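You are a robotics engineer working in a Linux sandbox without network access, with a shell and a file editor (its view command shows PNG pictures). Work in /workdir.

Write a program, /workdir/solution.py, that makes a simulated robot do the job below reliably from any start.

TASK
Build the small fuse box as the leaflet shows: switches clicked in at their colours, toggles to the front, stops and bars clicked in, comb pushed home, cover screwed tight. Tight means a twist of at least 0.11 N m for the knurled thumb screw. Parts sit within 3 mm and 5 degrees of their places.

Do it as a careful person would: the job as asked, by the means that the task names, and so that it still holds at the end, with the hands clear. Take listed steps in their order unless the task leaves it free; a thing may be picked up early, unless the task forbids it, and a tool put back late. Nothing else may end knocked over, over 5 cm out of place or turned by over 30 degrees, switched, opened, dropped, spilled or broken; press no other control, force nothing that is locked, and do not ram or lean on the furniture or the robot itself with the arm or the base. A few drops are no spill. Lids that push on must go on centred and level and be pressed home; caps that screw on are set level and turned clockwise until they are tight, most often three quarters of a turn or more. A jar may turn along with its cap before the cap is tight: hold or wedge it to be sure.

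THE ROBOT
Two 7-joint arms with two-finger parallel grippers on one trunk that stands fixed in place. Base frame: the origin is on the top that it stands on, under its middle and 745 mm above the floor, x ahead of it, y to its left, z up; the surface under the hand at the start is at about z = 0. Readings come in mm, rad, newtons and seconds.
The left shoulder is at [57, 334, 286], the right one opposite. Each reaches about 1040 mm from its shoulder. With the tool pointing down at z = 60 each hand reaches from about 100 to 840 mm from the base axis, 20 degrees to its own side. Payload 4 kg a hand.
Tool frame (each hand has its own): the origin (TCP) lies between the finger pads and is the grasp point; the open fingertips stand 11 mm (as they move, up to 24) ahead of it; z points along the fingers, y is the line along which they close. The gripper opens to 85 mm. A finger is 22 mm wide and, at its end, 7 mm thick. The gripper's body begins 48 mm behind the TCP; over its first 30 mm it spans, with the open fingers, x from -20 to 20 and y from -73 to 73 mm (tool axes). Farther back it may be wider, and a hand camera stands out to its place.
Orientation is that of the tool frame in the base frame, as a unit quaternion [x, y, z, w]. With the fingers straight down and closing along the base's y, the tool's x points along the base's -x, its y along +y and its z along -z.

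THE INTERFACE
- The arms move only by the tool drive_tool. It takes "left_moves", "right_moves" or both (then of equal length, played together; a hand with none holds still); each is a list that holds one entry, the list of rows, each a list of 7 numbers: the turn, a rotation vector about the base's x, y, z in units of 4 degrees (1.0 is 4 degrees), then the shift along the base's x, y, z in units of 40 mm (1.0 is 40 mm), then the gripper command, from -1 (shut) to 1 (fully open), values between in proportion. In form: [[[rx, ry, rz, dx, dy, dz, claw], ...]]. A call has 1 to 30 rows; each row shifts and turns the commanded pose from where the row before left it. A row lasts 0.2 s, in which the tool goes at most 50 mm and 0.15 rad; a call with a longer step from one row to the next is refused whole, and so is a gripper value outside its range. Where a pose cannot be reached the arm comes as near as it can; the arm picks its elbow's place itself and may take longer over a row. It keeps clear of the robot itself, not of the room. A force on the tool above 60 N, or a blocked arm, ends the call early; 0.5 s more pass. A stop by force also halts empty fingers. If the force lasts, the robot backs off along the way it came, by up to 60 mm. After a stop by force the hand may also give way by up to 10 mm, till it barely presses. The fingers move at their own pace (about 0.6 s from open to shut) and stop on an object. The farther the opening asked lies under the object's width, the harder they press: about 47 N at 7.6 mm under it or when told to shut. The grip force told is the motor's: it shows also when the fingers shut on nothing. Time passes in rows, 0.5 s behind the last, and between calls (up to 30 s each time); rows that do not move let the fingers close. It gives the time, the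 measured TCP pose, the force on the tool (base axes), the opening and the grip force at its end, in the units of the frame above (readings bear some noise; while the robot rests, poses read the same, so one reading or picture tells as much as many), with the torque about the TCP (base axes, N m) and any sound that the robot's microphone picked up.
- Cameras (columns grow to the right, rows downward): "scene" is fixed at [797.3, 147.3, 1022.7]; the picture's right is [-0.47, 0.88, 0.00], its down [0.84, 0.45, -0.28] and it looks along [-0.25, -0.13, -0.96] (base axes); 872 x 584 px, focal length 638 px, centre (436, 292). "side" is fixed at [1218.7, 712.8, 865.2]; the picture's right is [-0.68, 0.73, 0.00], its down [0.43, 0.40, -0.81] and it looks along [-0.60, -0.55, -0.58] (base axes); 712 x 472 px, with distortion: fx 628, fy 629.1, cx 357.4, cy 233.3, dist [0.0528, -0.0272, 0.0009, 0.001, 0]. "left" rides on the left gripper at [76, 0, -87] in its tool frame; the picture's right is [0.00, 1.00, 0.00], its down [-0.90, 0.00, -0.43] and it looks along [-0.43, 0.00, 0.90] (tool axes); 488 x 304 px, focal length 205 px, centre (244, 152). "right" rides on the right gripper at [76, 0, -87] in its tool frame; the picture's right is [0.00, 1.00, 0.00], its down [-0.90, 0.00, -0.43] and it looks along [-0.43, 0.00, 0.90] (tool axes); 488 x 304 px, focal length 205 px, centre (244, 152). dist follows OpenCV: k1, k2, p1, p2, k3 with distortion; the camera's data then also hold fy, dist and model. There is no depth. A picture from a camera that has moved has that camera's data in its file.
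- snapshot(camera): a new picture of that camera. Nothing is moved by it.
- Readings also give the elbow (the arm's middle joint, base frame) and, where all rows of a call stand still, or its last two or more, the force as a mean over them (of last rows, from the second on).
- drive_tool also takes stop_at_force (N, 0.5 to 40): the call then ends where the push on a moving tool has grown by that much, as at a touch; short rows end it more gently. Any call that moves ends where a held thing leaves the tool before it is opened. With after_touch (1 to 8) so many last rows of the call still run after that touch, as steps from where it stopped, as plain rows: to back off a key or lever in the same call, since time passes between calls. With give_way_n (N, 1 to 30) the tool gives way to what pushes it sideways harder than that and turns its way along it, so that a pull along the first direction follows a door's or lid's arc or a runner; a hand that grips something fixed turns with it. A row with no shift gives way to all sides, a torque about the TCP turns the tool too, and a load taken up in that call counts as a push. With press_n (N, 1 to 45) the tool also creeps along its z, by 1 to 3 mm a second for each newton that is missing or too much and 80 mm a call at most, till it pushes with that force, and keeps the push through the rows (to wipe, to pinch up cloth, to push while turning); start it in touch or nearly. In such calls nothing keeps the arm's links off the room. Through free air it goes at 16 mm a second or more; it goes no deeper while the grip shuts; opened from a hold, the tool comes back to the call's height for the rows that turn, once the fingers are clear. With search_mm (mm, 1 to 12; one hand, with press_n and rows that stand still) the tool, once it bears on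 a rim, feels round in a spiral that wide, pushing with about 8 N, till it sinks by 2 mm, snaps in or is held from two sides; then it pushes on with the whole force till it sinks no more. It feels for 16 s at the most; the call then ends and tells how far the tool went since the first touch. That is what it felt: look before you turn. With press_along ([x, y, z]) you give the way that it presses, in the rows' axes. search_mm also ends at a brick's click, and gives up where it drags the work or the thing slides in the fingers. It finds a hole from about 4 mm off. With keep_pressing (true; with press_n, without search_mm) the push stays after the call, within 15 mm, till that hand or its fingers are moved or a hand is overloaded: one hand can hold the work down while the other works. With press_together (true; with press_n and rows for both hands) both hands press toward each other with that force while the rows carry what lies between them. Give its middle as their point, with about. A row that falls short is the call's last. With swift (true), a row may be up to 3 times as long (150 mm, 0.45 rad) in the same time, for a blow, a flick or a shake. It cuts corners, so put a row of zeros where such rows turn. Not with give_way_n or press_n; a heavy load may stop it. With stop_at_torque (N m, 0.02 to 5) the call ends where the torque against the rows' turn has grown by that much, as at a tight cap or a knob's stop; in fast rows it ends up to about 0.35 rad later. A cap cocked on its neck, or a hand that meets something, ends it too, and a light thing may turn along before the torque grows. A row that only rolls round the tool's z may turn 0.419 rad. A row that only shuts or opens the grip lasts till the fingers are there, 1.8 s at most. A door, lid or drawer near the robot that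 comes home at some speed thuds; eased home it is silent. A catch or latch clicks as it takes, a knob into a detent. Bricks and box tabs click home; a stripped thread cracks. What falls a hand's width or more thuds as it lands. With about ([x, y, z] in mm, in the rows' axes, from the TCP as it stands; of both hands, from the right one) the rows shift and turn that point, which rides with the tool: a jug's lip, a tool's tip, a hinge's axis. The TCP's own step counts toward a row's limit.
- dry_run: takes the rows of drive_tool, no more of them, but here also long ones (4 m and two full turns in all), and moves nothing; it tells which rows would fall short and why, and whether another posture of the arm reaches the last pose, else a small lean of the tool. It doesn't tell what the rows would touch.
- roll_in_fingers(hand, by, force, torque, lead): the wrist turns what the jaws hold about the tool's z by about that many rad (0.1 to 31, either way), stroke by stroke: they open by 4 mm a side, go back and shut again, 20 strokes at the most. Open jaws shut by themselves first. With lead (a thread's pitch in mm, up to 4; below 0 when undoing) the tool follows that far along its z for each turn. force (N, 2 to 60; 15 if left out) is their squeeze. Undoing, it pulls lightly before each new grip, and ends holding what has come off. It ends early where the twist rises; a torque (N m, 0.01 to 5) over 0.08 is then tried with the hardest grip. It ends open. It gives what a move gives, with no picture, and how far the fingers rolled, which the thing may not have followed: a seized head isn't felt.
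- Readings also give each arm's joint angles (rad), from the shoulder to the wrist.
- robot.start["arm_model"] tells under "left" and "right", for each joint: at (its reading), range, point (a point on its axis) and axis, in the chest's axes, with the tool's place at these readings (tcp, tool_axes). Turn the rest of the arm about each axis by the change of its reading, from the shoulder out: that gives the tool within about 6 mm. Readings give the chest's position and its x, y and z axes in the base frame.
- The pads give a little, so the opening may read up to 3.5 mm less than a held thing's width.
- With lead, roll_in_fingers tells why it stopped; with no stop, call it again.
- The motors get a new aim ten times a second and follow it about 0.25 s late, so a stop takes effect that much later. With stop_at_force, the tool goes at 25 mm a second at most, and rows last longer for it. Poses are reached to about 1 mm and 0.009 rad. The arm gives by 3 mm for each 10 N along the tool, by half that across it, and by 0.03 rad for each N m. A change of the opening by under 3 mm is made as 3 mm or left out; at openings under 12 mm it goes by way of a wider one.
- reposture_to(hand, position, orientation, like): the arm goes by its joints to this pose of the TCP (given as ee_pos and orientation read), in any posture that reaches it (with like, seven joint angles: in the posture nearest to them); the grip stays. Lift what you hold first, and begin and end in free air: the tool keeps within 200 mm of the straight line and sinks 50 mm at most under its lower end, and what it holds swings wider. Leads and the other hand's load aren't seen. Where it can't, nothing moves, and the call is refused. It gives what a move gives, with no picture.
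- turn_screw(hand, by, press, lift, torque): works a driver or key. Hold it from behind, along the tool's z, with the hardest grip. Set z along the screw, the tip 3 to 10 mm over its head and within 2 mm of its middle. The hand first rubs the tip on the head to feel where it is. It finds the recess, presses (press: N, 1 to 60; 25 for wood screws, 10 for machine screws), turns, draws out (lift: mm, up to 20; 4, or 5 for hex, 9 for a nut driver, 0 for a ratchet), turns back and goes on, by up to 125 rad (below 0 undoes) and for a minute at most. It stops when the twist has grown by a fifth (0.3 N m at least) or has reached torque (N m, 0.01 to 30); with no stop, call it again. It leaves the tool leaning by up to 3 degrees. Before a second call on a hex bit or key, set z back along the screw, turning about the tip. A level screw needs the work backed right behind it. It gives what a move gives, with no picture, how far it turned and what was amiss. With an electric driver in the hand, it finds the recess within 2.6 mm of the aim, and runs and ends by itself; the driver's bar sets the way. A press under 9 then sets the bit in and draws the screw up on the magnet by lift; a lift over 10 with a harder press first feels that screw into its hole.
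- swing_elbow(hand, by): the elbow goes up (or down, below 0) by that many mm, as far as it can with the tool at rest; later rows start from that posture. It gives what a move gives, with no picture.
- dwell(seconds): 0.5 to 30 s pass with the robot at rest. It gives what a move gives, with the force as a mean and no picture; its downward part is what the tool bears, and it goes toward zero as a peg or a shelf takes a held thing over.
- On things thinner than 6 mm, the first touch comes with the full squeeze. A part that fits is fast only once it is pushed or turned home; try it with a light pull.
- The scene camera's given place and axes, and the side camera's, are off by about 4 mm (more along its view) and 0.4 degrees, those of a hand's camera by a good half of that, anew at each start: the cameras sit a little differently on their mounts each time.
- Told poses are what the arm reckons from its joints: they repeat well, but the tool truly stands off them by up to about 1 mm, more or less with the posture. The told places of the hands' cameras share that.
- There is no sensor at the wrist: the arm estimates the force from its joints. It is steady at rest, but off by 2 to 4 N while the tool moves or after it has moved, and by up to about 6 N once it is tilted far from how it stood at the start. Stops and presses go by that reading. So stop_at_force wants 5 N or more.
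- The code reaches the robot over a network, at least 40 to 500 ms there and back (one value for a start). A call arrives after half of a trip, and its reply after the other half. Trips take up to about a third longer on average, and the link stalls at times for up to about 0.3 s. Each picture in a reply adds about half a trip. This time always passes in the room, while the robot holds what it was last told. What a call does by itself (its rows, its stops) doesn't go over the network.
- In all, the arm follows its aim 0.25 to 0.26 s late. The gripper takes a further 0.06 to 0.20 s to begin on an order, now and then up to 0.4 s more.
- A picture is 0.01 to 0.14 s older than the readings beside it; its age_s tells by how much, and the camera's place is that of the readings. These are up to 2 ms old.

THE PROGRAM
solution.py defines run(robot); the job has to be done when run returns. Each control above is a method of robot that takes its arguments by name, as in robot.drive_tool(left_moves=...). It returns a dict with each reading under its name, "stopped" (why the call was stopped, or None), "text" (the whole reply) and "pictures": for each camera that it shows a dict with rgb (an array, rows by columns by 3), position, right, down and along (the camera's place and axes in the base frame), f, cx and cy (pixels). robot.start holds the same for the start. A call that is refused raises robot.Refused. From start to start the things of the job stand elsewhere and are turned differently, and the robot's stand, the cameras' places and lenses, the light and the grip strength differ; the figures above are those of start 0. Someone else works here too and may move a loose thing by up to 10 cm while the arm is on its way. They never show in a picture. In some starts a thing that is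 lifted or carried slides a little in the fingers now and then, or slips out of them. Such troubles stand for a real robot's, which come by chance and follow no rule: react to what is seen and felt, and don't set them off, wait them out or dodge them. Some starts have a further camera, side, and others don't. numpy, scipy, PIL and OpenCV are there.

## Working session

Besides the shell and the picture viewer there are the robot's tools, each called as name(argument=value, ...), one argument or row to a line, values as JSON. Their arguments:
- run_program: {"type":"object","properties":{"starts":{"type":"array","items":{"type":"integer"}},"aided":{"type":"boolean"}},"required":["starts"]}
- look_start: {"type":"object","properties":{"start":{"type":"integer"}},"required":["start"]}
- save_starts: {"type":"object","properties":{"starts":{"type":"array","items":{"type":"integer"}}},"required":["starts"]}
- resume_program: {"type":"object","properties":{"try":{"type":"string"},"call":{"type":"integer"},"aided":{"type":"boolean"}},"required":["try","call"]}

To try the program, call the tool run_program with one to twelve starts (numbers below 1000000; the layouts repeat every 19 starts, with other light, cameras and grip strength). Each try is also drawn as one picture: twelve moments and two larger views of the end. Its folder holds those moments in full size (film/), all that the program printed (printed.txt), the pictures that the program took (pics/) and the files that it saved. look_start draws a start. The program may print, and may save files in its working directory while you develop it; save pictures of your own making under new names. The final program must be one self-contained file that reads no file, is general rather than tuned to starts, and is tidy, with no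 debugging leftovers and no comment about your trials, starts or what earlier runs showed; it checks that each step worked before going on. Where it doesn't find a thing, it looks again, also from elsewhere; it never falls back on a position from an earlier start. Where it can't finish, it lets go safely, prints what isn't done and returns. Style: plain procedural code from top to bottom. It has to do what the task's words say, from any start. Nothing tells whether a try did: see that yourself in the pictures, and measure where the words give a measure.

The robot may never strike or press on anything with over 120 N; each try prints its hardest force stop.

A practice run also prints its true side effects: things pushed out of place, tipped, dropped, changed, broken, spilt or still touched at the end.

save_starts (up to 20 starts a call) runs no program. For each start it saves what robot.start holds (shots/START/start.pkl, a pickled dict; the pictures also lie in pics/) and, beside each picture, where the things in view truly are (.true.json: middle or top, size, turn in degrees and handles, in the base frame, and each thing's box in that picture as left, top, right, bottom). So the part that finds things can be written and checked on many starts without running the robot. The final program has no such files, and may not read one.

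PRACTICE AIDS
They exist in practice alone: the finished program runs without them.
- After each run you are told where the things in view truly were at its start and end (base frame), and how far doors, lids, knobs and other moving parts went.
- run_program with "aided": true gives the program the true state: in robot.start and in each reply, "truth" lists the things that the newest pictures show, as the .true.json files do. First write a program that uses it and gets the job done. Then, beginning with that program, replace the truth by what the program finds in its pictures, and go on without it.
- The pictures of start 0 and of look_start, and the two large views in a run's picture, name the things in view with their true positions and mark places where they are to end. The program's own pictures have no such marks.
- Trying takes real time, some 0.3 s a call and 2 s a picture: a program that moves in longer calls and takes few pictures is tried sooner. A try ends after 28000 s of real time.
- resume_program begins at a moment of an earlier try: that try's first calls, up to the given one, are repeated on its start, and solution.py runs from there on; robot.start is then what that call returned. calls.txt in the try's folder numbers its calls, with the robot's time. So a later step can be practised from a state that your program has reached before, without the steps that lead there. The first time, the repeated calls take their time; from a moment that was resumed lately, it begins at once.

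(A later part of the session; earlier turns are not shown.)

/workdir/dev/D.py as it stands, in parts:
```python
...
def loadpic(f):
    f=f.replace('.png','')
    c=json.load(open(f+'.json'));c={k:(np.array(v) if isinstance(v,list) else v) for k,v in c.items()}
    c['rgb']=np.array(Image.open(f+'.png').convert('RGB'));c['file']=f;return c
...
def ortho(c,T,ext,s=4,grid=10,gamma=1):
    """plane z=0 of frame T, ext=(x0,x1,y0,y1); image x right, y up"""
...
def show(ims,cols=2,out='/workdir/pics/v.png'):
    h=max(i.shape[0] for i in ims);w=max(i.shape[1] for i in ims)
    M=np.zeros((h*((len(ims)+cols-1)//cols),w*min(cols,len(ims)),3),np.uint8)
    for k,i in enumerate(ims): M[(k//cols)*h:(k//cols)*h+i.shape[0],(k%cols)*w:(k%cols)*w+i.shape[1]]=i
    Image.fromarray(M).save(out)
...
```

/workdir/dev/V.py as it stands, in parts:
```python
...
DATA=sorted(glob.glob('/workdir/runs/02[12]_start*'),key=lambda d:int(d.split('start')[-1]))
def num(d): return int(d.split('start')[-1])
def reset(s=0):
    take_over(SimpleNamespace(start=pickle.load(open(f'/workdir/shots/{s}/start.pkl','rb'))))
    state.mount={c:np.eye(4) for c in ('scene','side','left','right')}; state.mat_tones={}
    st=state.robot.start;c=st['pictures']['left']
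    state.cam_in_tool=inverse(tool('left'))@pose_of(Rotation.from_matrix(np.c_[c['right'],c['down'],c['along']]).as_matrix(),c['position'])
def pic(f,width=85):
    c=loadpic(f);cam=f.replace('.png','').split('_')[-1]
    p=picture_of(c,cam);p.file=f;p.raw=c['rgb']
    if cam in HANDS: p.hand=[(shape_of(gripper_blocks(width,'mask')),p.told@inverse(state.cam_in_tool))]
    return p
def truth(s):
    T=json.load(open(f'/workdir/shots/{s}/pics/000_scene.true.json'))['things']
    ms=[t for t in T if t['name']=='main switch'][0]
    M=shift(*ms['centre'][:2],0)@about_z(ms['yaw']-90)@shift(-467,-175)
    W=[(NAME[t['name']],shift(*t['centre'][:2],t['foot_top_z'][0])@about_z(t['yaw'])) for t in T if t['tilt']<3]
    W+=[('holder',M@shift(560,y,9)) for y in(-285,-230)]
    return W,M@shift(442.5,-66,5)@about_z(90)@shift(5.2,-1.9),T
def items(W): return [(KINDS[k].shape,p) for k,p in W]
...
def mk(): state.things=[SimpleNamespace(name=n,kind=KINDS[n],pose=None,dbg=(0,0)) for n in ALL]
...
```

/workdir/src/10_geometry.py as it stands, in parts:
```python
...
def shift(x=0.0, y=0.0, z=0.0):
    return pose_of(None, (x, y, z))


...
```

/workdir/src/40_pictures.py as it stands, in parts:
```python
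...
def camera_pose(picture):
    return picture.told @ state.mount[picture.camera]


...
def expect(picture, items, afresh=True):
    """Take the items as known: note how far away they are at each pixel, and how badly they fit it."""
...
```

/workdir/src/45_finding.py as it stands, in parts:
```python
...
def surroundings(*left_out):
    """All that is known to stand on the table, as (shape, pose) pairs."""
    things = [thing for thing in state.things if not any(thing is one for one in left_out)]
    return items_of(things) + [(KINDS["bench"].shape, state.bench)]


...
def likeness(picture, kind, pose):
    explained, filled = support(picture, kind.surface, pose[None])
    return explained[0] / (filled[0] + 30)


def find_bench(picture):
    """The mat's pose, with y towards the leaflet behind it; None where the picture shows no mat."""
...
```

```bash
cd /workdir; cat src/40_pictures.py src/45_finding.py
```

```text
# ---------------------------------------------------------------- pictures

def picture_of(data, camera):
    """A picture with its camera's pose as told, and the hand that stands in its way."""
    axes = Rotation.from_matrix(np.c_[data["right"], data["down"], data["along"]]).as_matrix()
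    rgb = np.asarray(data["rgb"], np.float32)
    picture = SimpleNamespace(camera=camera, told=pose_of(axes, data["position"]), focal=data["f"],
                              centre=np.array([data["cx"], data["cy"]]), size=np.array(rgb.shape[1::-1]),
                              rgb=cv2.GaussianBlur(rgb, (0, 0), 0.6), hand=[], misfit=None)
    if camera in HANDS:
        picture.hand = [(shape_of(gripper_blocks(opening(camera), "mask")), tool(camera))]
    return picture


def look(camera):
    return picture_of(command("snapshot", camera=camera)["pictures"][camera], camera)


def camera_pose(picture):
    return picture.told @ state.mount[picture.camera]


def project(picture, points):
    local = apply(inverse(camera_pose(picture)), points)
    return picture.centre + picture.focal * local[:, :2] / np.maximum(local[:, 2:], 1)


def cast_pixels(picture, shape, pixels):
    """Distance, block number and tone number of what the shape shows at these pixels."""
    pose = camera_pose(picture)
    rays = unit(np.c_[(pixels - picture.centre) / picture.focal, np.ones(len(pixels))]) @ pose[:3, :3].T
    parts = [cast(shape, pose[:3, 3], part) for part in np.array_split(rays, len(rays) // 5000 + 1)]
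    distance, blocks, normals = [np.concatenate(column) for column in zip(*parts)]
    return distance, blocks, np.where(blocks < 0, TABLE, shape.colours[blocks] + len(COLOURS) * (normals[:, 2] < 0.5))


def tones_of(rgb):
    """Logarithmic brightness, red over green and green over blue."""
    red, green, blue = np.moveaxis(np.log(rgb + 6), -1, 0)
    return np.stack([(red + green + blue) / 3, red - green, green - blue], axis=-1)


def balance(picture, mat_tones):
    """Work out how badly each tone fits each pixel (0 to 100), given how the mat looks in this picture."""
    tones = (tones_of(picture.rgb) - np.float32(mat_tones)).reshape(-1, 3).T.copy()
    misses = ((((tones - row[:3, None]) / row[3:, None]) ** 2).sum(axis=0) for row in TONES)
    picture.misfit = np.array([np.int8(100 * miss / (miss + 7)) for miss in misses])
    state.mat_tones[picture.camera] = mat_tones


def expect(picture, items, afresh=True):
    """Take the items as known: note how far away they are at each pixel, and how badly they fit it."""
    rows, columns = np.mgrid[1:picture.size[1]:2, 1:picture.size[0]:2]
    distance, _, tones = [image.reshape(rows.shape).repeat(2, axis=0).repeat(2, axis=1).ravel() for image in
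                          cast_pixels(picture, joined(items + picture.hand), np.c_[columns.ravel(), rows.ravel()])]
    if picture.misfit is None:
        bare = picture.rgb.reshape(-1, 3)[tones == MAT]
        balance(picture, np.median(tones_of(bare[::7]), axis=0) if len(bare) > 1500 else
                state.mat_tones.get(picture.camera, state.mat_tones["scene"]))
    known = np.where(tones % len(COLOURS) <= TABLE, picture.misfit[:TABLE + 1].min(axis=0),
                     picture.misfit[tones, np.arange(len(tones))]).clip(0, 70)
    if not afresh:
        known, distance = np.where(distance < picture.distance, known, picture.known), \
            np.minimum(distance, picture.distance)
    picture.known, picture.distance = known, np.float32(distance)


def support(picture, surface, poses, every=1):
    """For each pose: how many more pixels are explained with a thing there, and how many it fills."""
    places, normals, areas, colours = [column[::every] for column in vars(surface).values()]
    places, normals = np.float32(np.c_[places, np.ones(len(places))].T), np.float32(normals.T)
    (width, height), (middle_x, middle_y) = picture.size.tolist(), picture.centre.tolist()
    explained, filled = [], []
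    for part in np.array_split(poses, len(poses) * len(areas) // 50000 + 1):
        local = np.float32(inverse(camera_pose(picture))[:3] @ part)
        x, y, z = [np.ascontiguousarray(local[:, axis]) @ places for axis in range(3)]
        eyes = -np.einsum("nij,ni->nj", local[:, :, :3], local[:, :, 3])
        facing = np.maximum(eyes @ normals - (places[:3] * normals).sum(axis=0), 0)
        scale = np.float32(picture.focal) / np.maximum(z, 20)
        column, row = np.int32(x * scale + middle_x), np.int32(y * scale + middle_y)
        seen = (column > 0) & (column < width) & (row > 0) & (row < height)
        pixel = (row * width + column) * seen
        seen &= x * x + y * y + z * z < (picture.distance.take(pixel) + 1.5) ** 2
        tones = colours + len(COLOURS) * (np.float32(part[:, 2, :3]) @ normals < 0.5)
        gain = picture.known.take(pixel) - picture.misfit.take(tones * (width * height) + pixel)
        weight = facing * seen * (scale * scale * scale) * np.float32(areas * every / picture.focal)
        explained.append((weight * gain).sum(axis=1) / 100)
        filled.append(weight.sum(axis=1))
    return np.concatenate(explained), np.concatenate(filled)


def merit(picture, kind, poses, every=1):
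    """What a thing explains at each pose, counting more where it explains most of what it fills."""
    explained, filled = support(picture, kind.surface, poses, every)
    return explained * np.abs(explained) / (filled + 30)


def moved_about(poses, offsets, angles):
    """Every pose turned about its own upright by each angle and shifted by each offset."""
    turns = np.array([about_z(angle)[:3, :3] for angle in angles])
    result = np.tile(np.float32(poses)[:, None, None], (1, len(angles), len(offsets), 1, 1))
    result[..., :3, :3] = turns[None, :, None] @ result[..., :3, :3]
    result[..., :offsets.shape[1], 3] += offsets
    return result.reshape(-1, 4, 4)


def grid(half_x, half_y, step):
    axes = [np.arange(-int(half / step), int(half / step) + 1) * step for half in (half_x, half_y)]
    return np.stack(np.meshgrid(*axes), axis=-1).reshape(-1, 2)


def polish(picture, kind, pose):
    """The best pose near this one on the same ground, with its merit."""
    for part in (1, 0.5, 0.5, 0.5, 0.25, 0.25, 0.12):
        step = kind.step * part
        poses = moved_about([pose @ shift(*kind.middle)], grid(step, step, step), np.array([0, -8, 8]) * part)
        poses = poses @ shift(*-kind.middle)
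        merits = merit(picture, kind, poses)
        pose = poses[merits.argmax()]
    return merits.max(), pose_of(turn(turn_vector(pose)), pose[:3, 3])


def guesses(picture, kind, spots):
    """Poses worth a closer look for a kind of thing that rests with its middle over one of the spots."""
    kept = []
    for rest in kind.rests:
        for part in np.array_split(spots, len(spots) // 500 + 1):
            poses = moved_about([rest], part, np.arange(0, kind.period, 12)) @ np.float32(shift(*-kind.middle))
            explained, filled = support(picture, kind.surface, poses, len(kind.surface.areas) // 60)
            kept.append(poses[explained > -0.05 * filled])
    return np.concatenate(kept)


def best_guess(picture, kind, poses):
    """Polish the best few different poses; gives the merit and pose of the winner."""
    poses = poses[np.argsort(-merit(picture, kind, poses))]
    found = []
    while len(poses) and len(found) < 4:
        found.append(polish(picture, kind, poses[0]))
        apart = np.linalg.norm((poses - poses[0])[:, :3] @ np.r_[kind.middle, 1], axis=1) > 2.5 * kind.step
        poses = poses[apart | (np.abs(poses - poses[0])[:, :3, :3].max(axis=(1, 2)) > 0.8)]
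    return max(found, key=lambda pair: pair[0], default=(0.0, None))


def visible_edges(picture, shape, pose, others):
    """Edge points of a shape that the picture should show: places, pixels, directions across them, tone steps."""
    scene, eye = joined([(shape, pose)] + others + picture.hand), camera_pose(picture)[:3, 3]
    spacing = max(2.5 * np.linalg.norm(pose[:3, 3] - eye) / picture.focal, shape.halves.max() / 30)
    places, directions, blocks = edge_points(joined([(shape, pose)]), eye, spacing)
    pixels = project(picture, places)
    inside = ((pixels > 5) & (pixels < picture.size - 5)).all(axis=1)
    places, directions, blocks, pixels = places[inside], directions[inside], blocks[inside], pixels[inside]
    across = unit(project(picture, places + 0.1 * directions) - pixels) @ [[0, 1], [-1, 0]]
    near = [cast_pixels(picture, scene, pixels + side * across) for side in (-0.05, 0.05)]
    keep = np.abs(np.minimum(near[0][0], near[1][0]) - np.linalg.norm(places - eye, axis=1)) < 0.6
    keep &= (near[0][1] == blocks) | (near[1][1] == blocks)
    places, pixels, across = places[keep], pixels[keep], across[keep]
    first, second = [cast_pixels(picture, scene, pixels + side * across)[2] for side in (-1.2, 1.2)]
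    keep = (first != second) & (first % len(COLOURS) != MASK) & (second % len(COLOURS) != MASK)
    return places[keep], pixels[keep], across[keep], (TONES[second] - TONES[first])[keep, :3]


def edge_offsets(picture, pixels, across, expected, reach):
    """How far across each expected edge the picture shows one, and how clearly (0 to 1)."""
    steps = np.arange(-reach - 1, reach + 1.01, 0.5)
    lines = pixels[:, None] + steps[:, None] * across[:, None] - 0.5
    along = (across @ [[0, 1], [-1, 0]])[:, None]
    profile = sum(cv2.remap(picture.rgb, np.float32(lines + aside * along), None, cv2.INTER_CUBIC,
                            borderMode=cv2.BORDER_REPLICATE) for aside in (-1, 0, 1)).clip(0) / 3
    slope = np.linalg.norm(profile[:, 2:] - profile[:, :-2], axis=2)
    tones = tones_of(profile)
    change = (tones[:, 2:] - tones[:, :-2]) * [1, 2, 2]
    agreement = (unit(change) * unit(expected * [1, 2, 2])[:, None]).sum(axis=2)
    clarity = np.clip(np.linalg.norm(change, axis=2) / 0.2 - 0.15, 0, 1) * np.clip(0.5 + 0.7 * agreement, 0, 1)
    clarity = clarity[:, 1:-1] * (slope[:, 1:-1] >= slope[:, 2:]) * (slope[:, 1:-1] > slope[:, :-2])
    best = (clarity * np.exp(-(steps[2:-2] / reach) ** 2)).argmax(axis=1)
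    rows = np.arange(len(best))
    before, peak, after = [slope[rows, best + k] for k in range(3)]
    between_steps = np.clip(0.25 * (before - after) / (before - 2 * peak + after - 1e-6), -0.25, 0.25)
    return steps[best + 2] + between_steps, clarity[rows, best]


def nudge(values):
    """A small shift (mm) and turn (degrees) as a pose."""
    return pose_of(turn(np.radians(values[3:])), values[:3])


def fit(pictures, shape, start, slack, others, mount_slack=None, reaches=(6, 4, 3, 2, 1.5, 1.5), pivot=np.eye(4)):
    """Fit a shape's edges to pictures of one camera; with mount_slack the camera's mount is fitted as well.

    The slack says how far the pose may shift and turn in the pivot's axes (given in the shape's frame).
    Gives the pose and the share of its edges that the pictures show.
    """
    camera, values = pictures[0].camera, np.zeros(12)
    mount, spreads = state.mount[camera], np.r_[slack, np.full(6, 1e-4) if mount_slack is None else mount_slack]
    pose, share = start, 0.0
    for reach in reaches:
        columns = []
        for picture in pictures:
            places, pixels, across, expected = visible_edges(picture, shape, pose, others)
            if len(places) < 8:
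                continue
            changes = [frame @ nudge(sign * 0.01 * small) @ inverse(frame)
                       for frame, sign in ((pose @ pivot, 1), (camera_pose(picture), -1)) for small in np.eye(6)]
            slopes = [((project(picture, apply(change, places)) - pixels) * across).sum(axis=1) / 0.01
                      for change in changes]
            columns.append((np.transpose(slopes), *edge_offsets(picture, pixels, across, expected, reach)))
        if not columns:
            return start, 0.0
        slopes, offsets, clarity = map(np.concatenate, zip(*columns))
        step = np.zeros(12)
        for _ in range(6):
            weights = clarity / (1 + ((offsets - slopes @ step) / (0.3 * reach)) ** 2) / reach ** 2
            step = np.linalg.solve(slopes.T @ (slopes * weights[:, None]) + np.diag(spreads ** -2.0),
                                   slopes.T @ (weights * offsets) - values / spreads ** 2)
        values += step
        pose, state.mount[camera] = start @ pivot @ nudge(values[:6]) @ inverse(pivot), mount @ nudge(values[6:])
        share = np.mean((clarity > 0.15) & (np.abs(offsets - slopes @ step) < 0.9))
    return pose, share
# ---------------------------------------------------------------- finding things

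LEAST_LIKENESS = 0.05


def items_of(things):
    return [(thing.kind.shape, thing.pose) for thing in things if thing.pose is not None]


def surroundings(*left_out):
    """All that is known to stand on the table, as (shape, pose) pairs."""
    things = [thing for thing in state.things if not any(thing is one for one in left_out)]
    return items_of(things) + [(KINDS["bench"].shape, state.bench)]


def middle_of(thing):
    return apply(thing.pose, thing.kind.middle)


def likeness(picture, kind, pose):
    explained, filled = support(picture, kind.surface, pose[None])
    return explained[0] / (filled[0] + 30)


def find_bench(picture):
    """The mat's pose, with y towards the leaflet behind it; None where the picture shows no mat."""
    tones = tones_of(picture.rgb[::3, ::3]).reshape(-1, 3)
    low, high = np.percentile(tones[:, 0], [90, 97])
    balance(picture, np.median(tones[(tones[:, 0] >= low) & (tones[:, 0] <= high)], axis=0) - [0.86, -0.18, -0.18])
    contrast = (picture.misfit[TABLE] - picture.misfit[MAT]) // 4
    picture.misfit[:] = picture.known = 0 * contrast
    picture.misfit[MAT], picture.misfit[TABLE] = -contrast, 4 * contrast
    picture.distance = np.full(len(contrast), 1e4, np.float32)
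    kind = KINDS["bench"]
    spots = np.c_[grid(250, 300, 12) + [450, 0]] @ np.eye(2, 3) + [0, 0, MAT_TOP - 4]
    poses = moved_about([np.eye(4)], spots, np.arange(0, 180, 5))
    pose = best_guess(picture, kind, poses[np.argsort(-merit(picture, kind, poses, 16))[:1000]])[1]
    found, picture.misfit = likeness(picture, kind, pose), None
    state.dbg = found
    return pose if pose[:3, 1] @ pose[:3, 3] < 0 else pose @ about_z(180)


def promising(picture, kind, places):
    """Spots for a kind of thing to rest on, among these places, where the picture shows its colours."""
    spots = np.c_[places, np.full(len(places), PAD_TOP if kind is KINDS["base"] else MAT_TOP)]
    middles = spots + [0, 0, kind.size.min() / 2]
    pixels = project(picture, middles).astype(int)
    inside = ((pixels >= 0) & (pixels < picture.size)).all(axis=1)
    blur = int(kind.size.min() * picture.focal / np.linalg.norm(middles.mean(axis=0) - picture.told[:3, 3])) + 3
    tones = np.unique(kind.shape.colours)
    shown = picture.known - picture.misfit[np.r_[tones, tones + len(COLOURS)]].min(axis=0) > 10
    shown = cv2.blur(np.float32(shown).reshape(picture.size[::-1]), (blur, blur))
    return spots[inside][shown[pixels[inside, 1], pixels[inside, 0]] > 0.3]


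def spot(picture, things, reach=40.0):
    """Find these things anywhere on or by the mat, the clearest first. Those not found get no pose."""
    for thing in things:
        thing.pose = None
    expect(picture, surroundings())
    for group in ([thing for thing in things if thing.kind.size.max() > 200],
                  [thing for thing in things if thing.kind.size.max() <= 200]):
        poses, merits, best = {}, {}, {}
        for name in sorted({thing.name for thing in group}):
            kind = KINDS[name]
            places = grid(MAT_X + reach, MAT_Y + reach / 2, kind.step) - [0, reach / 2]
            spots = promising(picture, kind, places @ state.bench[:2, :2].T + state.bench[:2, 3])
            poses[name] = guesses(picture, kind, spots)
            merits[name], best[name] = merit(picture, kind, poses[name], 3), (np.inf, None, False)
        while best:
            name = max(best, key=lambda key: best[key][0])
            kind, (_, pose, fresh) = KINDS[name], best[name]
            if not fresh:
                checked = np.zeros(len(poses[name]), bool)
                while not checked[top := np.argsort(-merits[name])[:300]].all():
                    merits[name][top], checked[top] = merit(picture, kind, poses[name][top], 3), True
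                best[name] = (*best_guess(picture, kind, poses[name][top]), True)
                continue
            waiting = [thing for thing in group if thing.name == name and thing.pose is None]
            if pose is None or not waiting or likeness(picture, kind, pose) < LEAST_LIKENESS:
                del best[name]
                continue
            waiting[0].pose, waiting[0].dbg = pose, (best[name][0], likeness(picture, kind, pose))
            expect(picture, items_of(waiting[:1]), afresh=False)
            best = {key: (*value[:2], False) for key, value in best.items() if key != name or len(waiting) > 1}
```

```bash
cd /workdir; cat dev/L.py dev/V.py dev/t6.py; cat dev/D.py
```

```text
"""loads all src files into one namespace, with dev helpers"""
import glob,os,pickle,sys,json
for _f in sorted(glob.glob('/workdir/src/*.py')):
    exec(compile(open(_f).read(),_f,'exec'),globals())
np.set_printoptions(precision=2, suppress=True, linewidth=170)
def hp(yaw,tilt=0,p=(0,0,0),roll=0): return shift(*p)@about_z(yaw)@about_y(-tilt)@about_x(roll)@POINT_DOWN
def brief(h, tag=''):
    S=state.readings
    extra = [l[:200] for l in S['text'].split('\n') if not l.startswith(('left', 'right', 'chest', 'clock', 'truth'))]
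    print(tag, f't={S["clock"]}', tool(h)[:3,3], 'err',tool(h)[:3,3]-state.aim[h][:3,3], 'F', force(h), 'T', S[h+'_ft_torque'], 'w', S[h+'_grip_width'], S[h+'_finger_force'], extra)
def dlook(h,target,dist,yaw,tilt,safe=170,roll=0):
    R=hp(yaw,tilt,roll=roll)
    p=np.array(target)-dist*R[:3,:3]@[-0.25,0,0.968]-R[:3,:3]@[76,0,-87]
    T=placed(R,p); a=state.aim[h]
    move(h,raised(a,max(safe,a[2,3])),raised(T,max(safe,p[2])),T)
    e=tool(h)[:3,3]-p
    print('look',h,p.round(),'err',e,np.degrees(turn_vector(tool(h)@inverse(T))))
    return command('snapshot',camera=h)
def tr(*names):
    for t in state.readings.get('truth') or []:
        if any(n in t['name'] for n in names): print('   T',t['name'],t['centre'],t['yaw'],t['tilt'],{k:v for k,v in t.items() if k not in('name','centre','size','yaw','tilt','box','foot_top_z')} or '')
def snap(c='scene'): return command('snapshot',camera=c)
def carry(h,T,safe=170,**k):
    a=state.aim[h]; move(h,raised(a,max(safe,a[2,3])),raised(T,max(safe,T[2,3])),**k); settle(h,T)
def short(h,tag=''):
    S=state.readings
    extra = [l[:160] for l in S['text'].split('\n') if not l.startswith(('left_', 'right_', 'chest', 'clock', 'truth')) and 'joints allow' not in l]
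    print(tag, tool(h)[:3,3], 'e',(tool(h)[:3,3]-state.aim[h][:3,3]).round(1), 'F', force(h), 'w', S[h+'_grip_width'], extra or '')
def xpush(h,way,most=50,fb=0.25,tag='',n=12,back=True):
    start=state.aim[h]; f0=force(h); way=np.array(way,float); log=[]
    for i in range(n):
        f=force(h)-f0; along=-f@way; side=f+along*way
        move(h,shift(*(way*5+fb*side))@state.aim[h])
        f=force(h)-f0
        log.append(f'{(tool(h)[:3,3]-start[:3,3]).round(1)}{f.round()}')
        heard=[l for l in state.readings['text'].split('\n') if 'heard' in l or 'stopped' in l]
        if heard or -f@way>most: break
    print(tag,' '.join(log),heard,'aim',state.aim[h][:3,3]-start[:3,3],'T',state.readings[h+'_ft_torque'])
    if back: move(h,tool(h))
"""offline vision helpers on the data runs"""
from D import *
import time
NAME={'fuse box base':'base','busbar comb':'comb','fuse box cover':'cover','main switch':'red switch','earth trip':'dark switch','orange breaker':'orange switch','yellow breaker':'yellow switch','purple breaker':'purple switch','rail end stop':'end stop','neutral bar':'blue bar','earth bar':'green bar','knurled thumb screw':'screw'}
DATA=sorted(glob.glob('/workdir/runs/02[12]_start*'),key=lambda d:int(d.split('start')[-1]))
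def num(d): return int(d.split('start')[-1])
def reset(s=0):
    take_over(SimpleNamespace(start=pickle.load(open(f'/workdir/shots/{s}/start.pkl','rb'))))
    state.mount={c:np.eye(4) for c in ('scene','side','left','right')}; state.mat_tones={}
    st=state.robot.start;c=st['pictures']['left']
    state.cam_in_tool=inverse(tool('left'))@pose_of(Rotation.from_matrix(np.c_[c['right'],c['down'],c['along']]).as_matrix(),c['position'])
def pic(f,width=85):
    c=loadpic(f);cam=f.replace('.png','').split('_')[-1]
    p=picture_of(c,cam);p.file=f;p.raw=c['rgb']
    if cam in HANDS: p.hand=[(shape_of(gripper_blocks(width,'mask')),p.told@inverse(state.cam_in_tool))]
    return p
def truth(s):
    T=json.load(open(f'/workdir/shots/{s}/pics/000_scene.true.json'))['things']
    ms=[t for t in T if t['name']=='main switch'][0]
    M=shift(*ms['centre'][:2],0)@about_z(ms['yaw']-90)@shift(-467,-175)
    W=[(NAME[t['name']],shift(*t['centre'][:2],t['foot_top_z'][0])@about_z(t['yaw'])) for t in T if t['tilt']<3]
    W+=[('holder',M@shift(560,y,9)) for y in(-285,-230)]
    return W,M@shift(442.5,-66,5)@about_z(90)@shift(5.2,-1.9),T
def items(W): return [(KINDS[k].shape,p) for k,p in W]
def overlay(p,W,s=2,others=[]):
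    im=cv2.resize(p.raw,None,fx=s,fy=s,interpolation=cv2.INTER_CUBIC)
    for i,(k,q) in enumerate(W):
        for u,v in visible_edges(p,KINDS[k].shape,q,items(W[:i]+W[i+1:])+others)[1]: im[int(v*s),int(u*s)]=(0,255,0);im[int(v*s),int(u*s)-1]=(255,0,255)
    return im
ALL=['base','cover','comb']+[c+' switch' for c,_ in SWITCH_ROW]+['end stop']*2+['blue bar','green bar']+['screw','holder']*2
def mk(): state.things=[SimpleNamespace(name=n,kind=KINDS[n],pose=None,dbg=(0,0)) for n in ALL]
def WW(): return [(t.name,t.pose) for t in state.things if t.pose is not None]
def report(T,B):
    out=[]
    for t in state.things:
        if t.pose is None: out.append(t.name+' MISSING');continue
        m=middle_of(t)
        c=[(np.hypot(*(np.array(x['centre'][:2])-m[:2])),i) for i,x in enumerate(T) if NAME[x['name']]==t.name]
        if t.name in('holder',): continue
        e,i=min(c);x=T[i];tilt=np.degrees(np.arccos(np.clip(t.pose[2,2],-1,1)))
        per=180 if 'bar' in t.name or 'stop' in t.name else 360
        dy=(heading(t.pose[:3,0])-x['yaw']+per/2)%per-per/2 if t.name!='screw' and x['tilt']<5 else 0
        if t.name=='screw' and 20<e<100: continue
        if e>14 or abs(dy)>10 or abs(min(tilt,180-tilt)-x['tilt'])>20: out.append(f'{t.name} e={e:.0f} dy={dy:.0f} tilt={tilt:.0f}/{x["tilt"]} {np.round(t.dbg,2)}')
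    return out[:4]
from V import *
ims=[]
for d in DATA:
    s=num(d)
    if len(sys.argv)>1 and str(s) not in sys.argv: continue
    reset(s);W,B,T=truth(s);mk()
    p=pic(sorted(glob.glob(d+f'/pics/*_scene.png'))[1]);t=time.time()
    state.bench=find_bench(p);t1=time.time()
    spot(p,state.things)
    print(s,np.round(gap_between(state.bench,B)),round(float(state.dbg),3),round(t1-t,1),round(time.time()-t1,1),report(T,B),'lik',{n:round(float(min(t.dbg[1] for t in state.things if t.name==n)),2) for n in('base','cover','comb','end stop','screw','holder','blue bar','dark switch')})
    ims.append(overlay(p,WW()+[('bench',state.bench)]))
show(ims[:1],1)
"""offline helpers"""
from L import *
from PIL import Image
def loadpic(f):
    f=f.replace('.png','')
    c=json.load(open(f+'.json'));c={k:(np.array(v) if isinstance(v,list) else v) for k,v in c.items()}
    c['rgb']=np.array(Image.open(f+'.png').convert('RGB'));c['file']=f;return c
def proj0(c,P):
    d=np.asarray(P)-c['position'];z=d@c['along']
    return np.stack([c['cx']+c['f']*(d@c['right'])/z,c['cy']+c['f']*(d@c['down'])/z],-1)
def ortho(c,T,ext,s=4,grid=10,gamma=1):
    """plane z=0 of frame T, ext=(x0,x1,y0,y1); image x right, y up"""
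    xs=np.arange(ext[0],ext[1],1/s);ys=np.arange(ext[3],ext[2],-1/s)
    X,Y=np.meshgrid(xs,ys);uv=proj0(c,apply(T,np.stack([X,Y,0*X],-1))).astype(np.float32)-0.5
    im=cv2.remap(c['rgb'],uv[...,0],uv[...,1],cv2.INTER_CUBIC)
    im=(255*(im/255.)**gamma).astype(np.uint8)
    for x in range(int(np.ceil(ext[0]/grid))*grid,int(ext[1]),grid):
        u=int(round((x-ext[0])*s));im[::4,min(u,im.shape[1]-1)]=(0,255,255) if x%(5*grid) else (255,0,255)
        if x%(2*grid)==0: cv2.putText(im,str(x),(u+1,10),0,0.35,(255,0,0),1)
    for y in range(int(np.ceil(ext[2]/grid))*grid,int(ext[3]),grid):
        v=int(round((ext[3]-y)*s));im[min(v,im.shape[0]-1),::4]=(0,255,255) if y%(5*grid) else (255,0,255)
        if y%(2*grid)==0: cv2.putText(im,str(y),(0,v-1),0,0.35,(255,0,0),1)
    return im
def show(ims,cols=2,out='/workdir/pics/v.png'):
    h=max(i.shape[0] for i in ims);w=max(i.shape[1] for i in ims)
    M=np.zeros((h*((len(ims)+cols-1)//cols),w*min(cols,len(ims)),3),np.uint8)
    for k,i in enumerate(ims): M[(k//cols)*h:(k//cols)*h+i.shape[0],(k%cols)*w:(k%cols)*w+i.shape[1]]=i
    Image.fromarray(M).save(out)
def pics(run,cam): return sorted(glob.glob(glob.glob(f'/workdir/runs/{run:03d}_*')[0]+f'/pics/*_{cam}.png'))
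```

```bash
cd /workdir; time python dev/t6.py 1 4 13 2>&1 | tail -5
```

```text
1 [12.  0.] 0.091 0.3 18.8 ['base MISSING', 'cover MISSING', 'comb e=145 dy=-52 tilt=0/0 [28.76  0.22]', 'red switch e=253 dy=-175 tilt=90/0 [19.11  0.13]'] lik {'base': 0.0, 'cover': 0.0, 'comb': 0.22, 'end stop': 0.07, 'screw': 0.06, 'holder': 0.2, 'blue bar': 0.3, 'dark switch': 0.16}
4 [10.  0.] 0.074 0.3 24.9 ['base MISSING', 'cover MISSING', 'comb e=165 dy=-44 tilt=0/0 [69.81  0.39]', 'red switch MISSING'] lik {'base': 0.0, 'cover': 0.0, 'comb': 0.39, 'end stop': 0.07, 'screw': 0.0, 'holder': 0.2, 'blue bar': 0.38, 'dark switch': 0.0}
13 [1. 0.] 0.089 0.3 23.4 ['cover MISSING', 'comb e=21 dy=-2 tilt=0/0 [23.31  0.16]', 'red switch e=281 dy=146 tilt=90/0 [50.36  0.18]', 'dark switch e=347 dy=-178 tilt=90/0 [48.4   0.21]'] lik {'base': 0.07, 'cover': 0.0, 'comb': 0.16, 'end stop': 0.11, 'screw': 0.08, 'holder': 0.23, 'blue bar': 0.24, 'dark switch': 0.21}
real	1m9.739s
user	1m12.677s
sys	0m0.409s
```

View /workdir/start0/pics/000_scene.png

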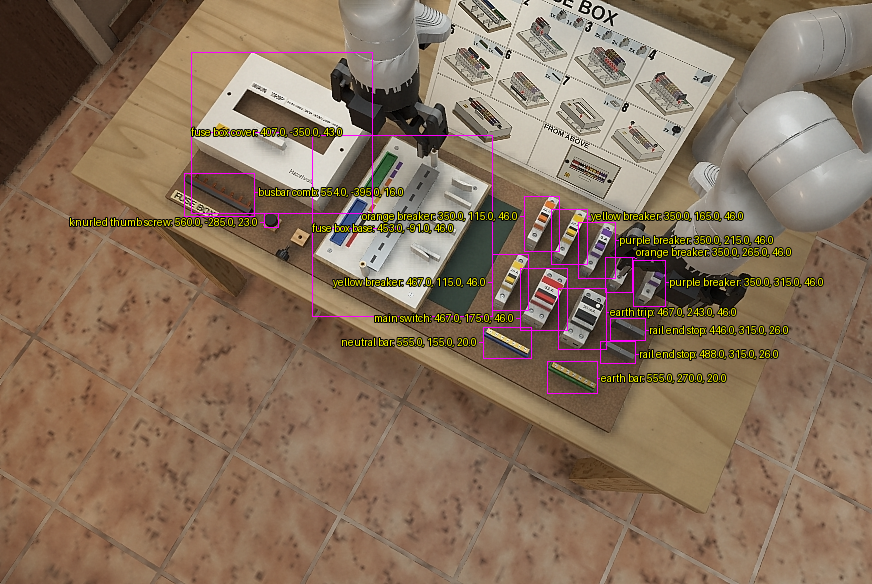

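```bash
cd /workdir; cat > dev/t8.py <<'E'
from V import *
ims=[]
for d in DATA:
    s=num(d)
    reset(s);W,B,T=truth(s);mk()
    p=pic(sorted(glob.glob(d+f'/pics/*_scene.png'))[1]);t=time.time()
    state.bench=find_bench(p)
    boot=state.mat_tones['scene'].copy()
    expect(p,surroundings())
    m1=state.mat_tones['scene'].copy()
    l1=[round(float(likeness(p,KINDS[k],q)),2) for k,q in W if k in('base','cover')]
    p.misfit=None
    expect(p,items(W)+[(KINDS['bench'].shape,B)])
    m2=state.mat_tones['scene'].copy()
    expect(p,surroundings())
    l2=[round(float(likeness(p,KINDS[k],q)),2) for k,q in W if k in('base','cover')]
    print(s,boot-m2,m1-m2,l1,l2)
    ims.append(p.raw)
show(ims[:6],2)
E
python dev/t8.py
```

```text
0 [ 0.01  0.   -0.  ] [ 0.15 -0.06 -0.04] [0.33, 0.28] [0.45, 0.49]
1 [-0.01  0.    0.  ] [ 0.18 -0.13 -0.12] [-0.04, -0.21] [0.54, 0.56]
2 [ 0.04 -0.01 -0.02] [ 0.17 -0.05 -0.04] [0.41, 0.34] [0.51, 0.5]
3 [-0.02  0.01  0.  ] [ 0.14 -0.07 -0.05] [0.29, 0.1] [0.45, 0.42]
4 [-0.02 -0.01 -0.01] [ 0.2  -0.13 -0.11] [0.0, -0.22] [0.53, 0.57]
5 [-0.02  0.   -0.01] [ 0.11 -0.05 -0.04] [0.33, 0.25] [0.42, 0.43]
6 [-0.03  0.    0.  ] [ 0.12 -0.07 -0.04] [0.31, 0.25] [0.47, 0.46]
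7 [-0.13 -0.03 -0.01] [ 0.09 -0.08 -0.07] [0.08, 0.02] [0.38, 0.33]
9 [ 0.06  0.   -0.  ] [ 0.17 -0.06 -0.05] [0.42, 0.21] [0.5, 0.42]
13 [-0.01  0.01  0.  ] [ 0.16 -0.1  -0.11] [0.03, -0.14] [0.48, 0.46]
14 [-0.06 -0.01 -0.  ] [ 0.17 -0.09 -0.07] [0.23, 0.22] [0.55, 0.55]
16 [-0.01  0.   -0.  ] [ 0.13 -0.13 -0.11] [-0.06, -0.15] [0.5, 0.56]
18 [-0.04 -0.   -0.01] [ 0.11 -0.04 -0.03] [0.43, 0.41] [0.48, 0.5]
27 [ 0.04 -0.01 -0.  ] [ 0.18 -0.08 -0.05] [0.42, 0.32] [0.45, 0.56]
```

View /workdir/pics/v.png

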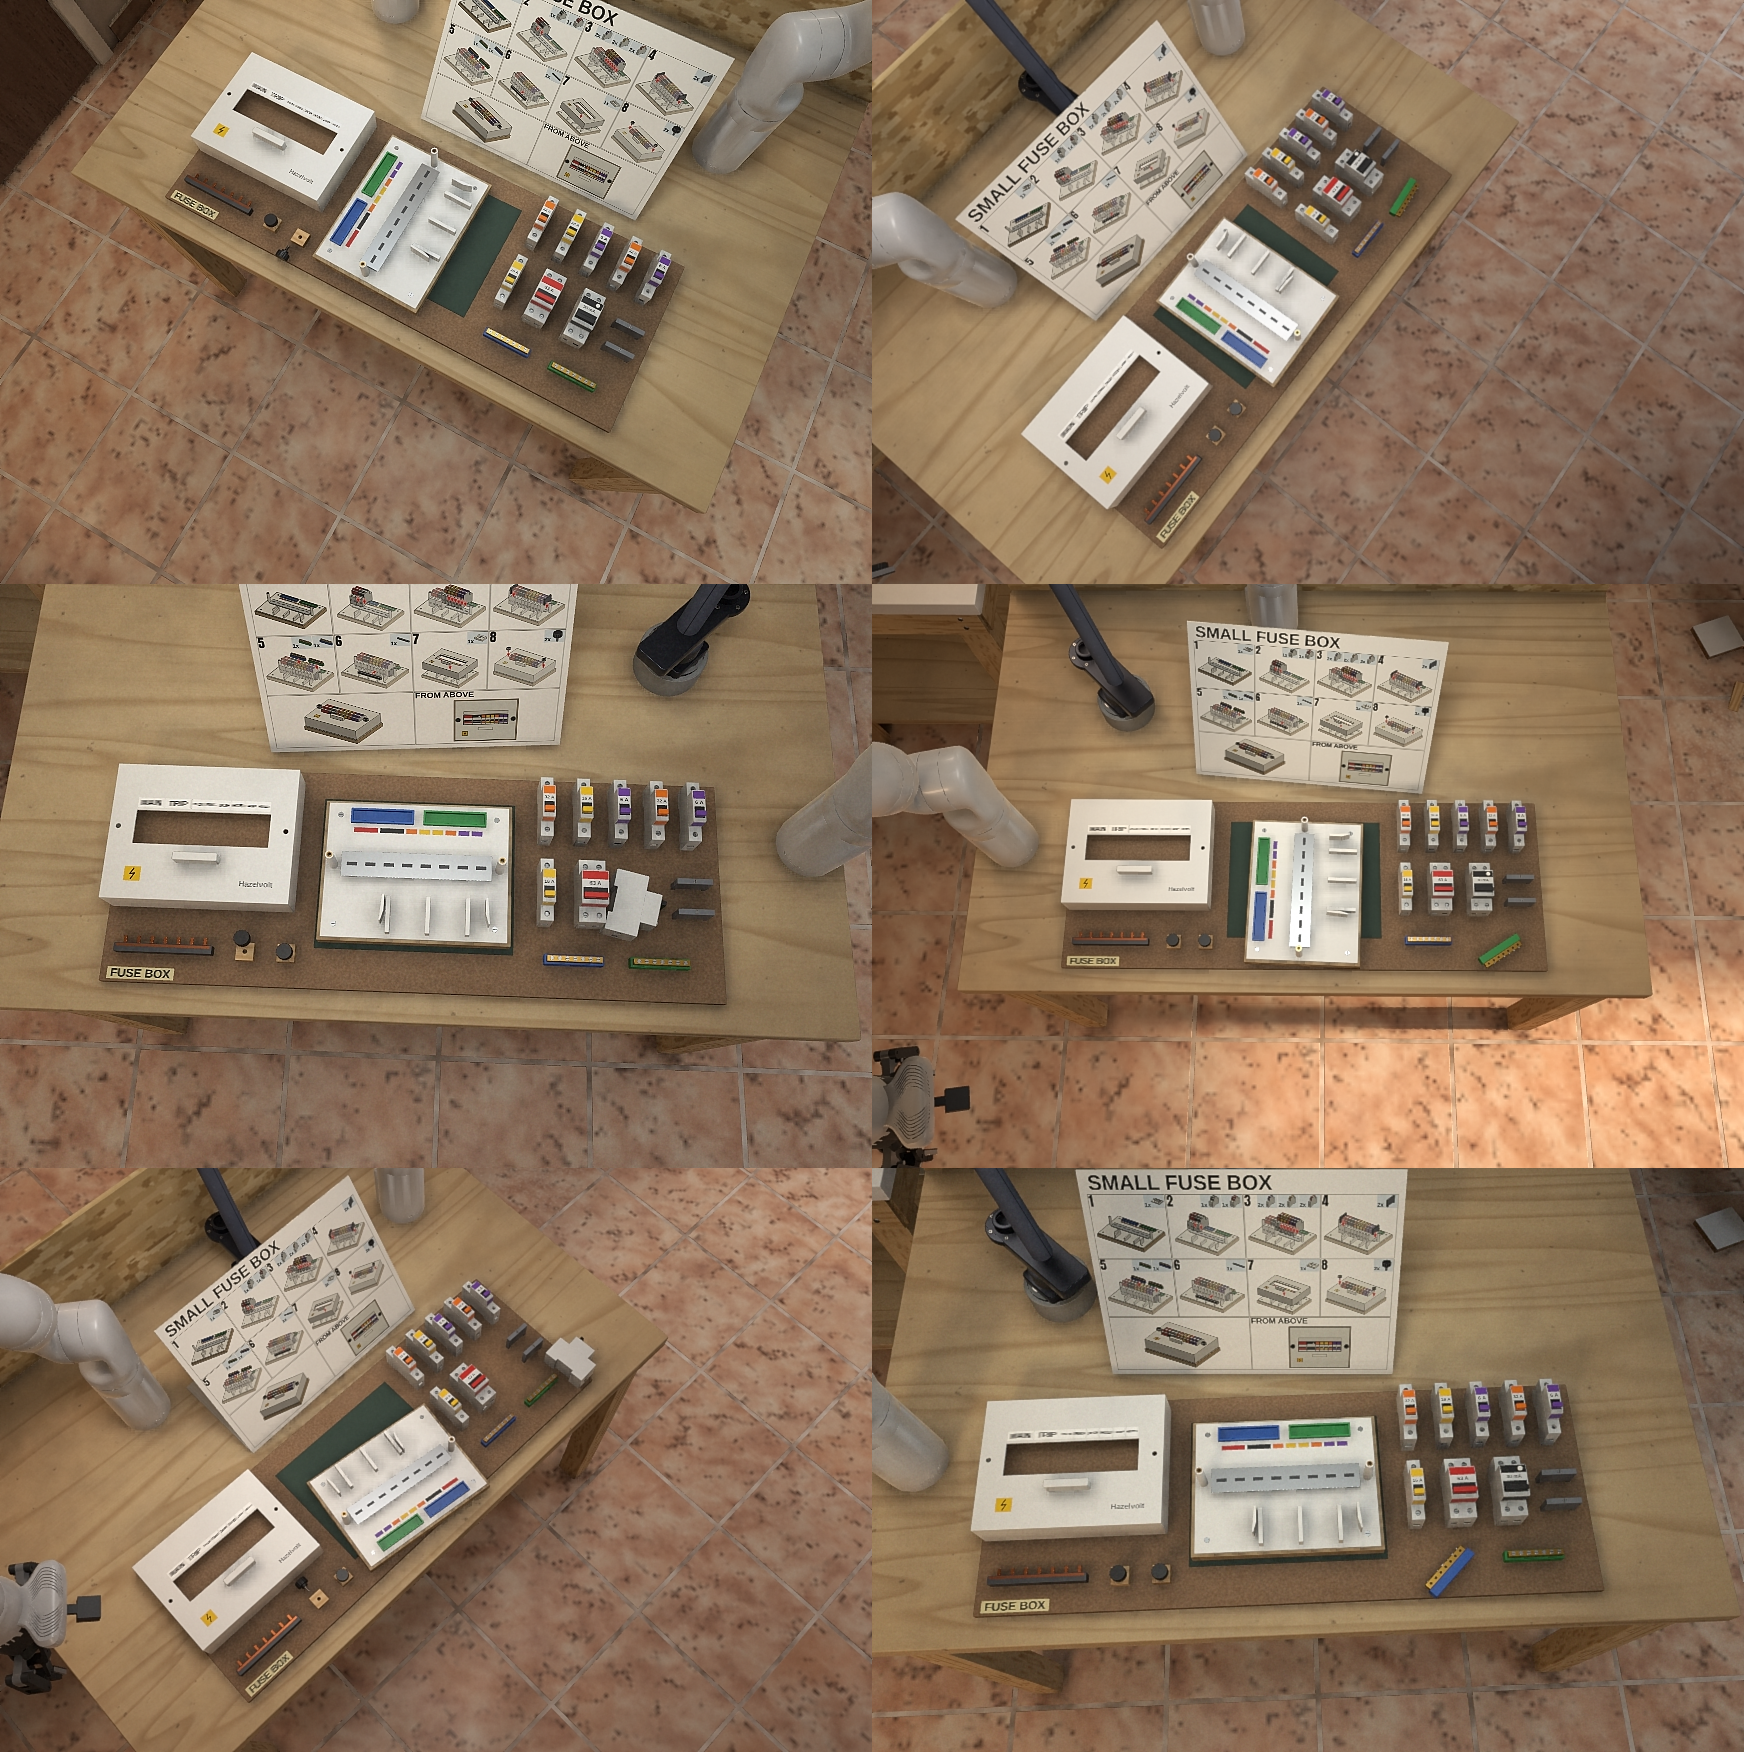

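```bash
cd /workdir; cat > dev/t8.py <<'E'
from V import *
ims=[]
M=pickle.load(open('/workdir/dev/mounts.pkl','rb'))
for d in DATA:
    s=num(d)
    if s not in (0,1,3,4): continue
    reset(s);W,B,T=truth(s);mk()
    f=sorted(glob.glob(d+f'/pics/*_scene.png'))[1]
    p=pic(f);state.mount['scene']=M[(s,'scene')]
    c=loadpic(f);P=camera_pose(p);c['position']=P[:3,3];c['right'],c['down'],c['along']=P[:3,:3].T
    ims.append(ortho(c,B@shift(z=6),(-200,200,-180,180),2,10))
    print([(t['name'],t['tilt'],t['centre'],t['foot_top_z']) for t in T if t['tilt']>3])
show(ims,2)
E
python dev/t8.py
```

```text
[]
[('earth bar', 90, [562.0, 261.0, 16.0], [9.0, 23.0])]
[('earth bar', 90, [814.0, 146.0, 16.0], [9.0, 23.0])]
[('earth trip', 90, [555.0, 309.0, 27.0], [9.0, 45.0]), ('knurled thumb screw', 90, [526.0, -338.0, 20.0], [6.0, 33.0])]
```

View /workdir/pics/v.png

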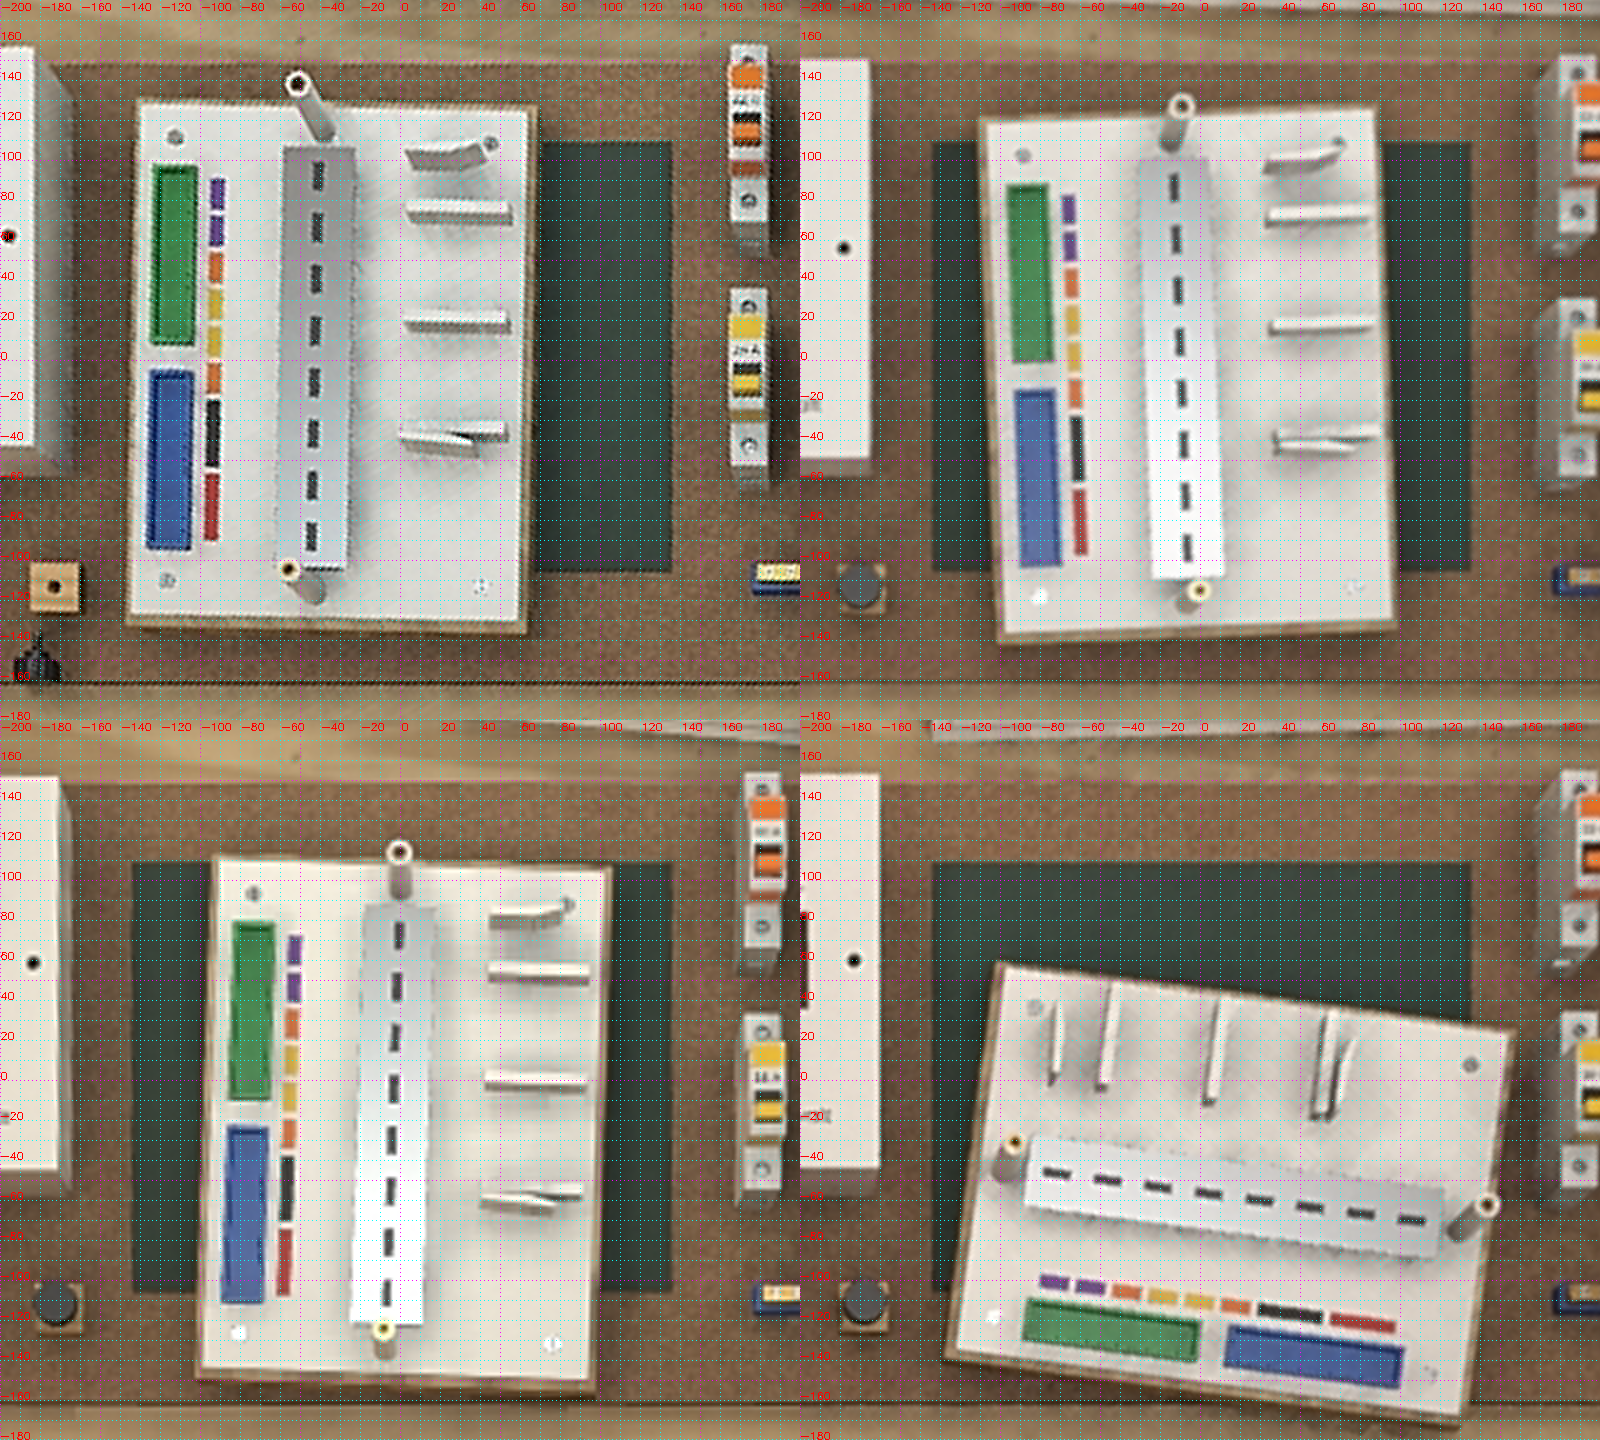

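```bash
cd /workdir; cat > dev/t8.py <<'E'
from V import *
ims=[]
M=pickle.load(open('/workdir/dev/mounts.pkl','rb'))
for d in DATA:
    s=num(d)
    if s not in (2,3): continue
    reset(s);W,B,T=truth(s);mk()
    f=sorted(glob.glob(d+f'/pics/*_scene.png'))[1]
    p=pic(f);state.mount['scene']=M[(s,'scene')]
    c=loadpic(f);P=camera_pose(p);c['position']=P[:3,3];c['right'],c['down'],c['along']=P[:3,:3].T
    ims.append(ortho(c,B@shift(z=4),(-600,600,-240,280),1.4,20))
show(ims,1)
E
python dev/t8.py
```

```text
(no output)
```

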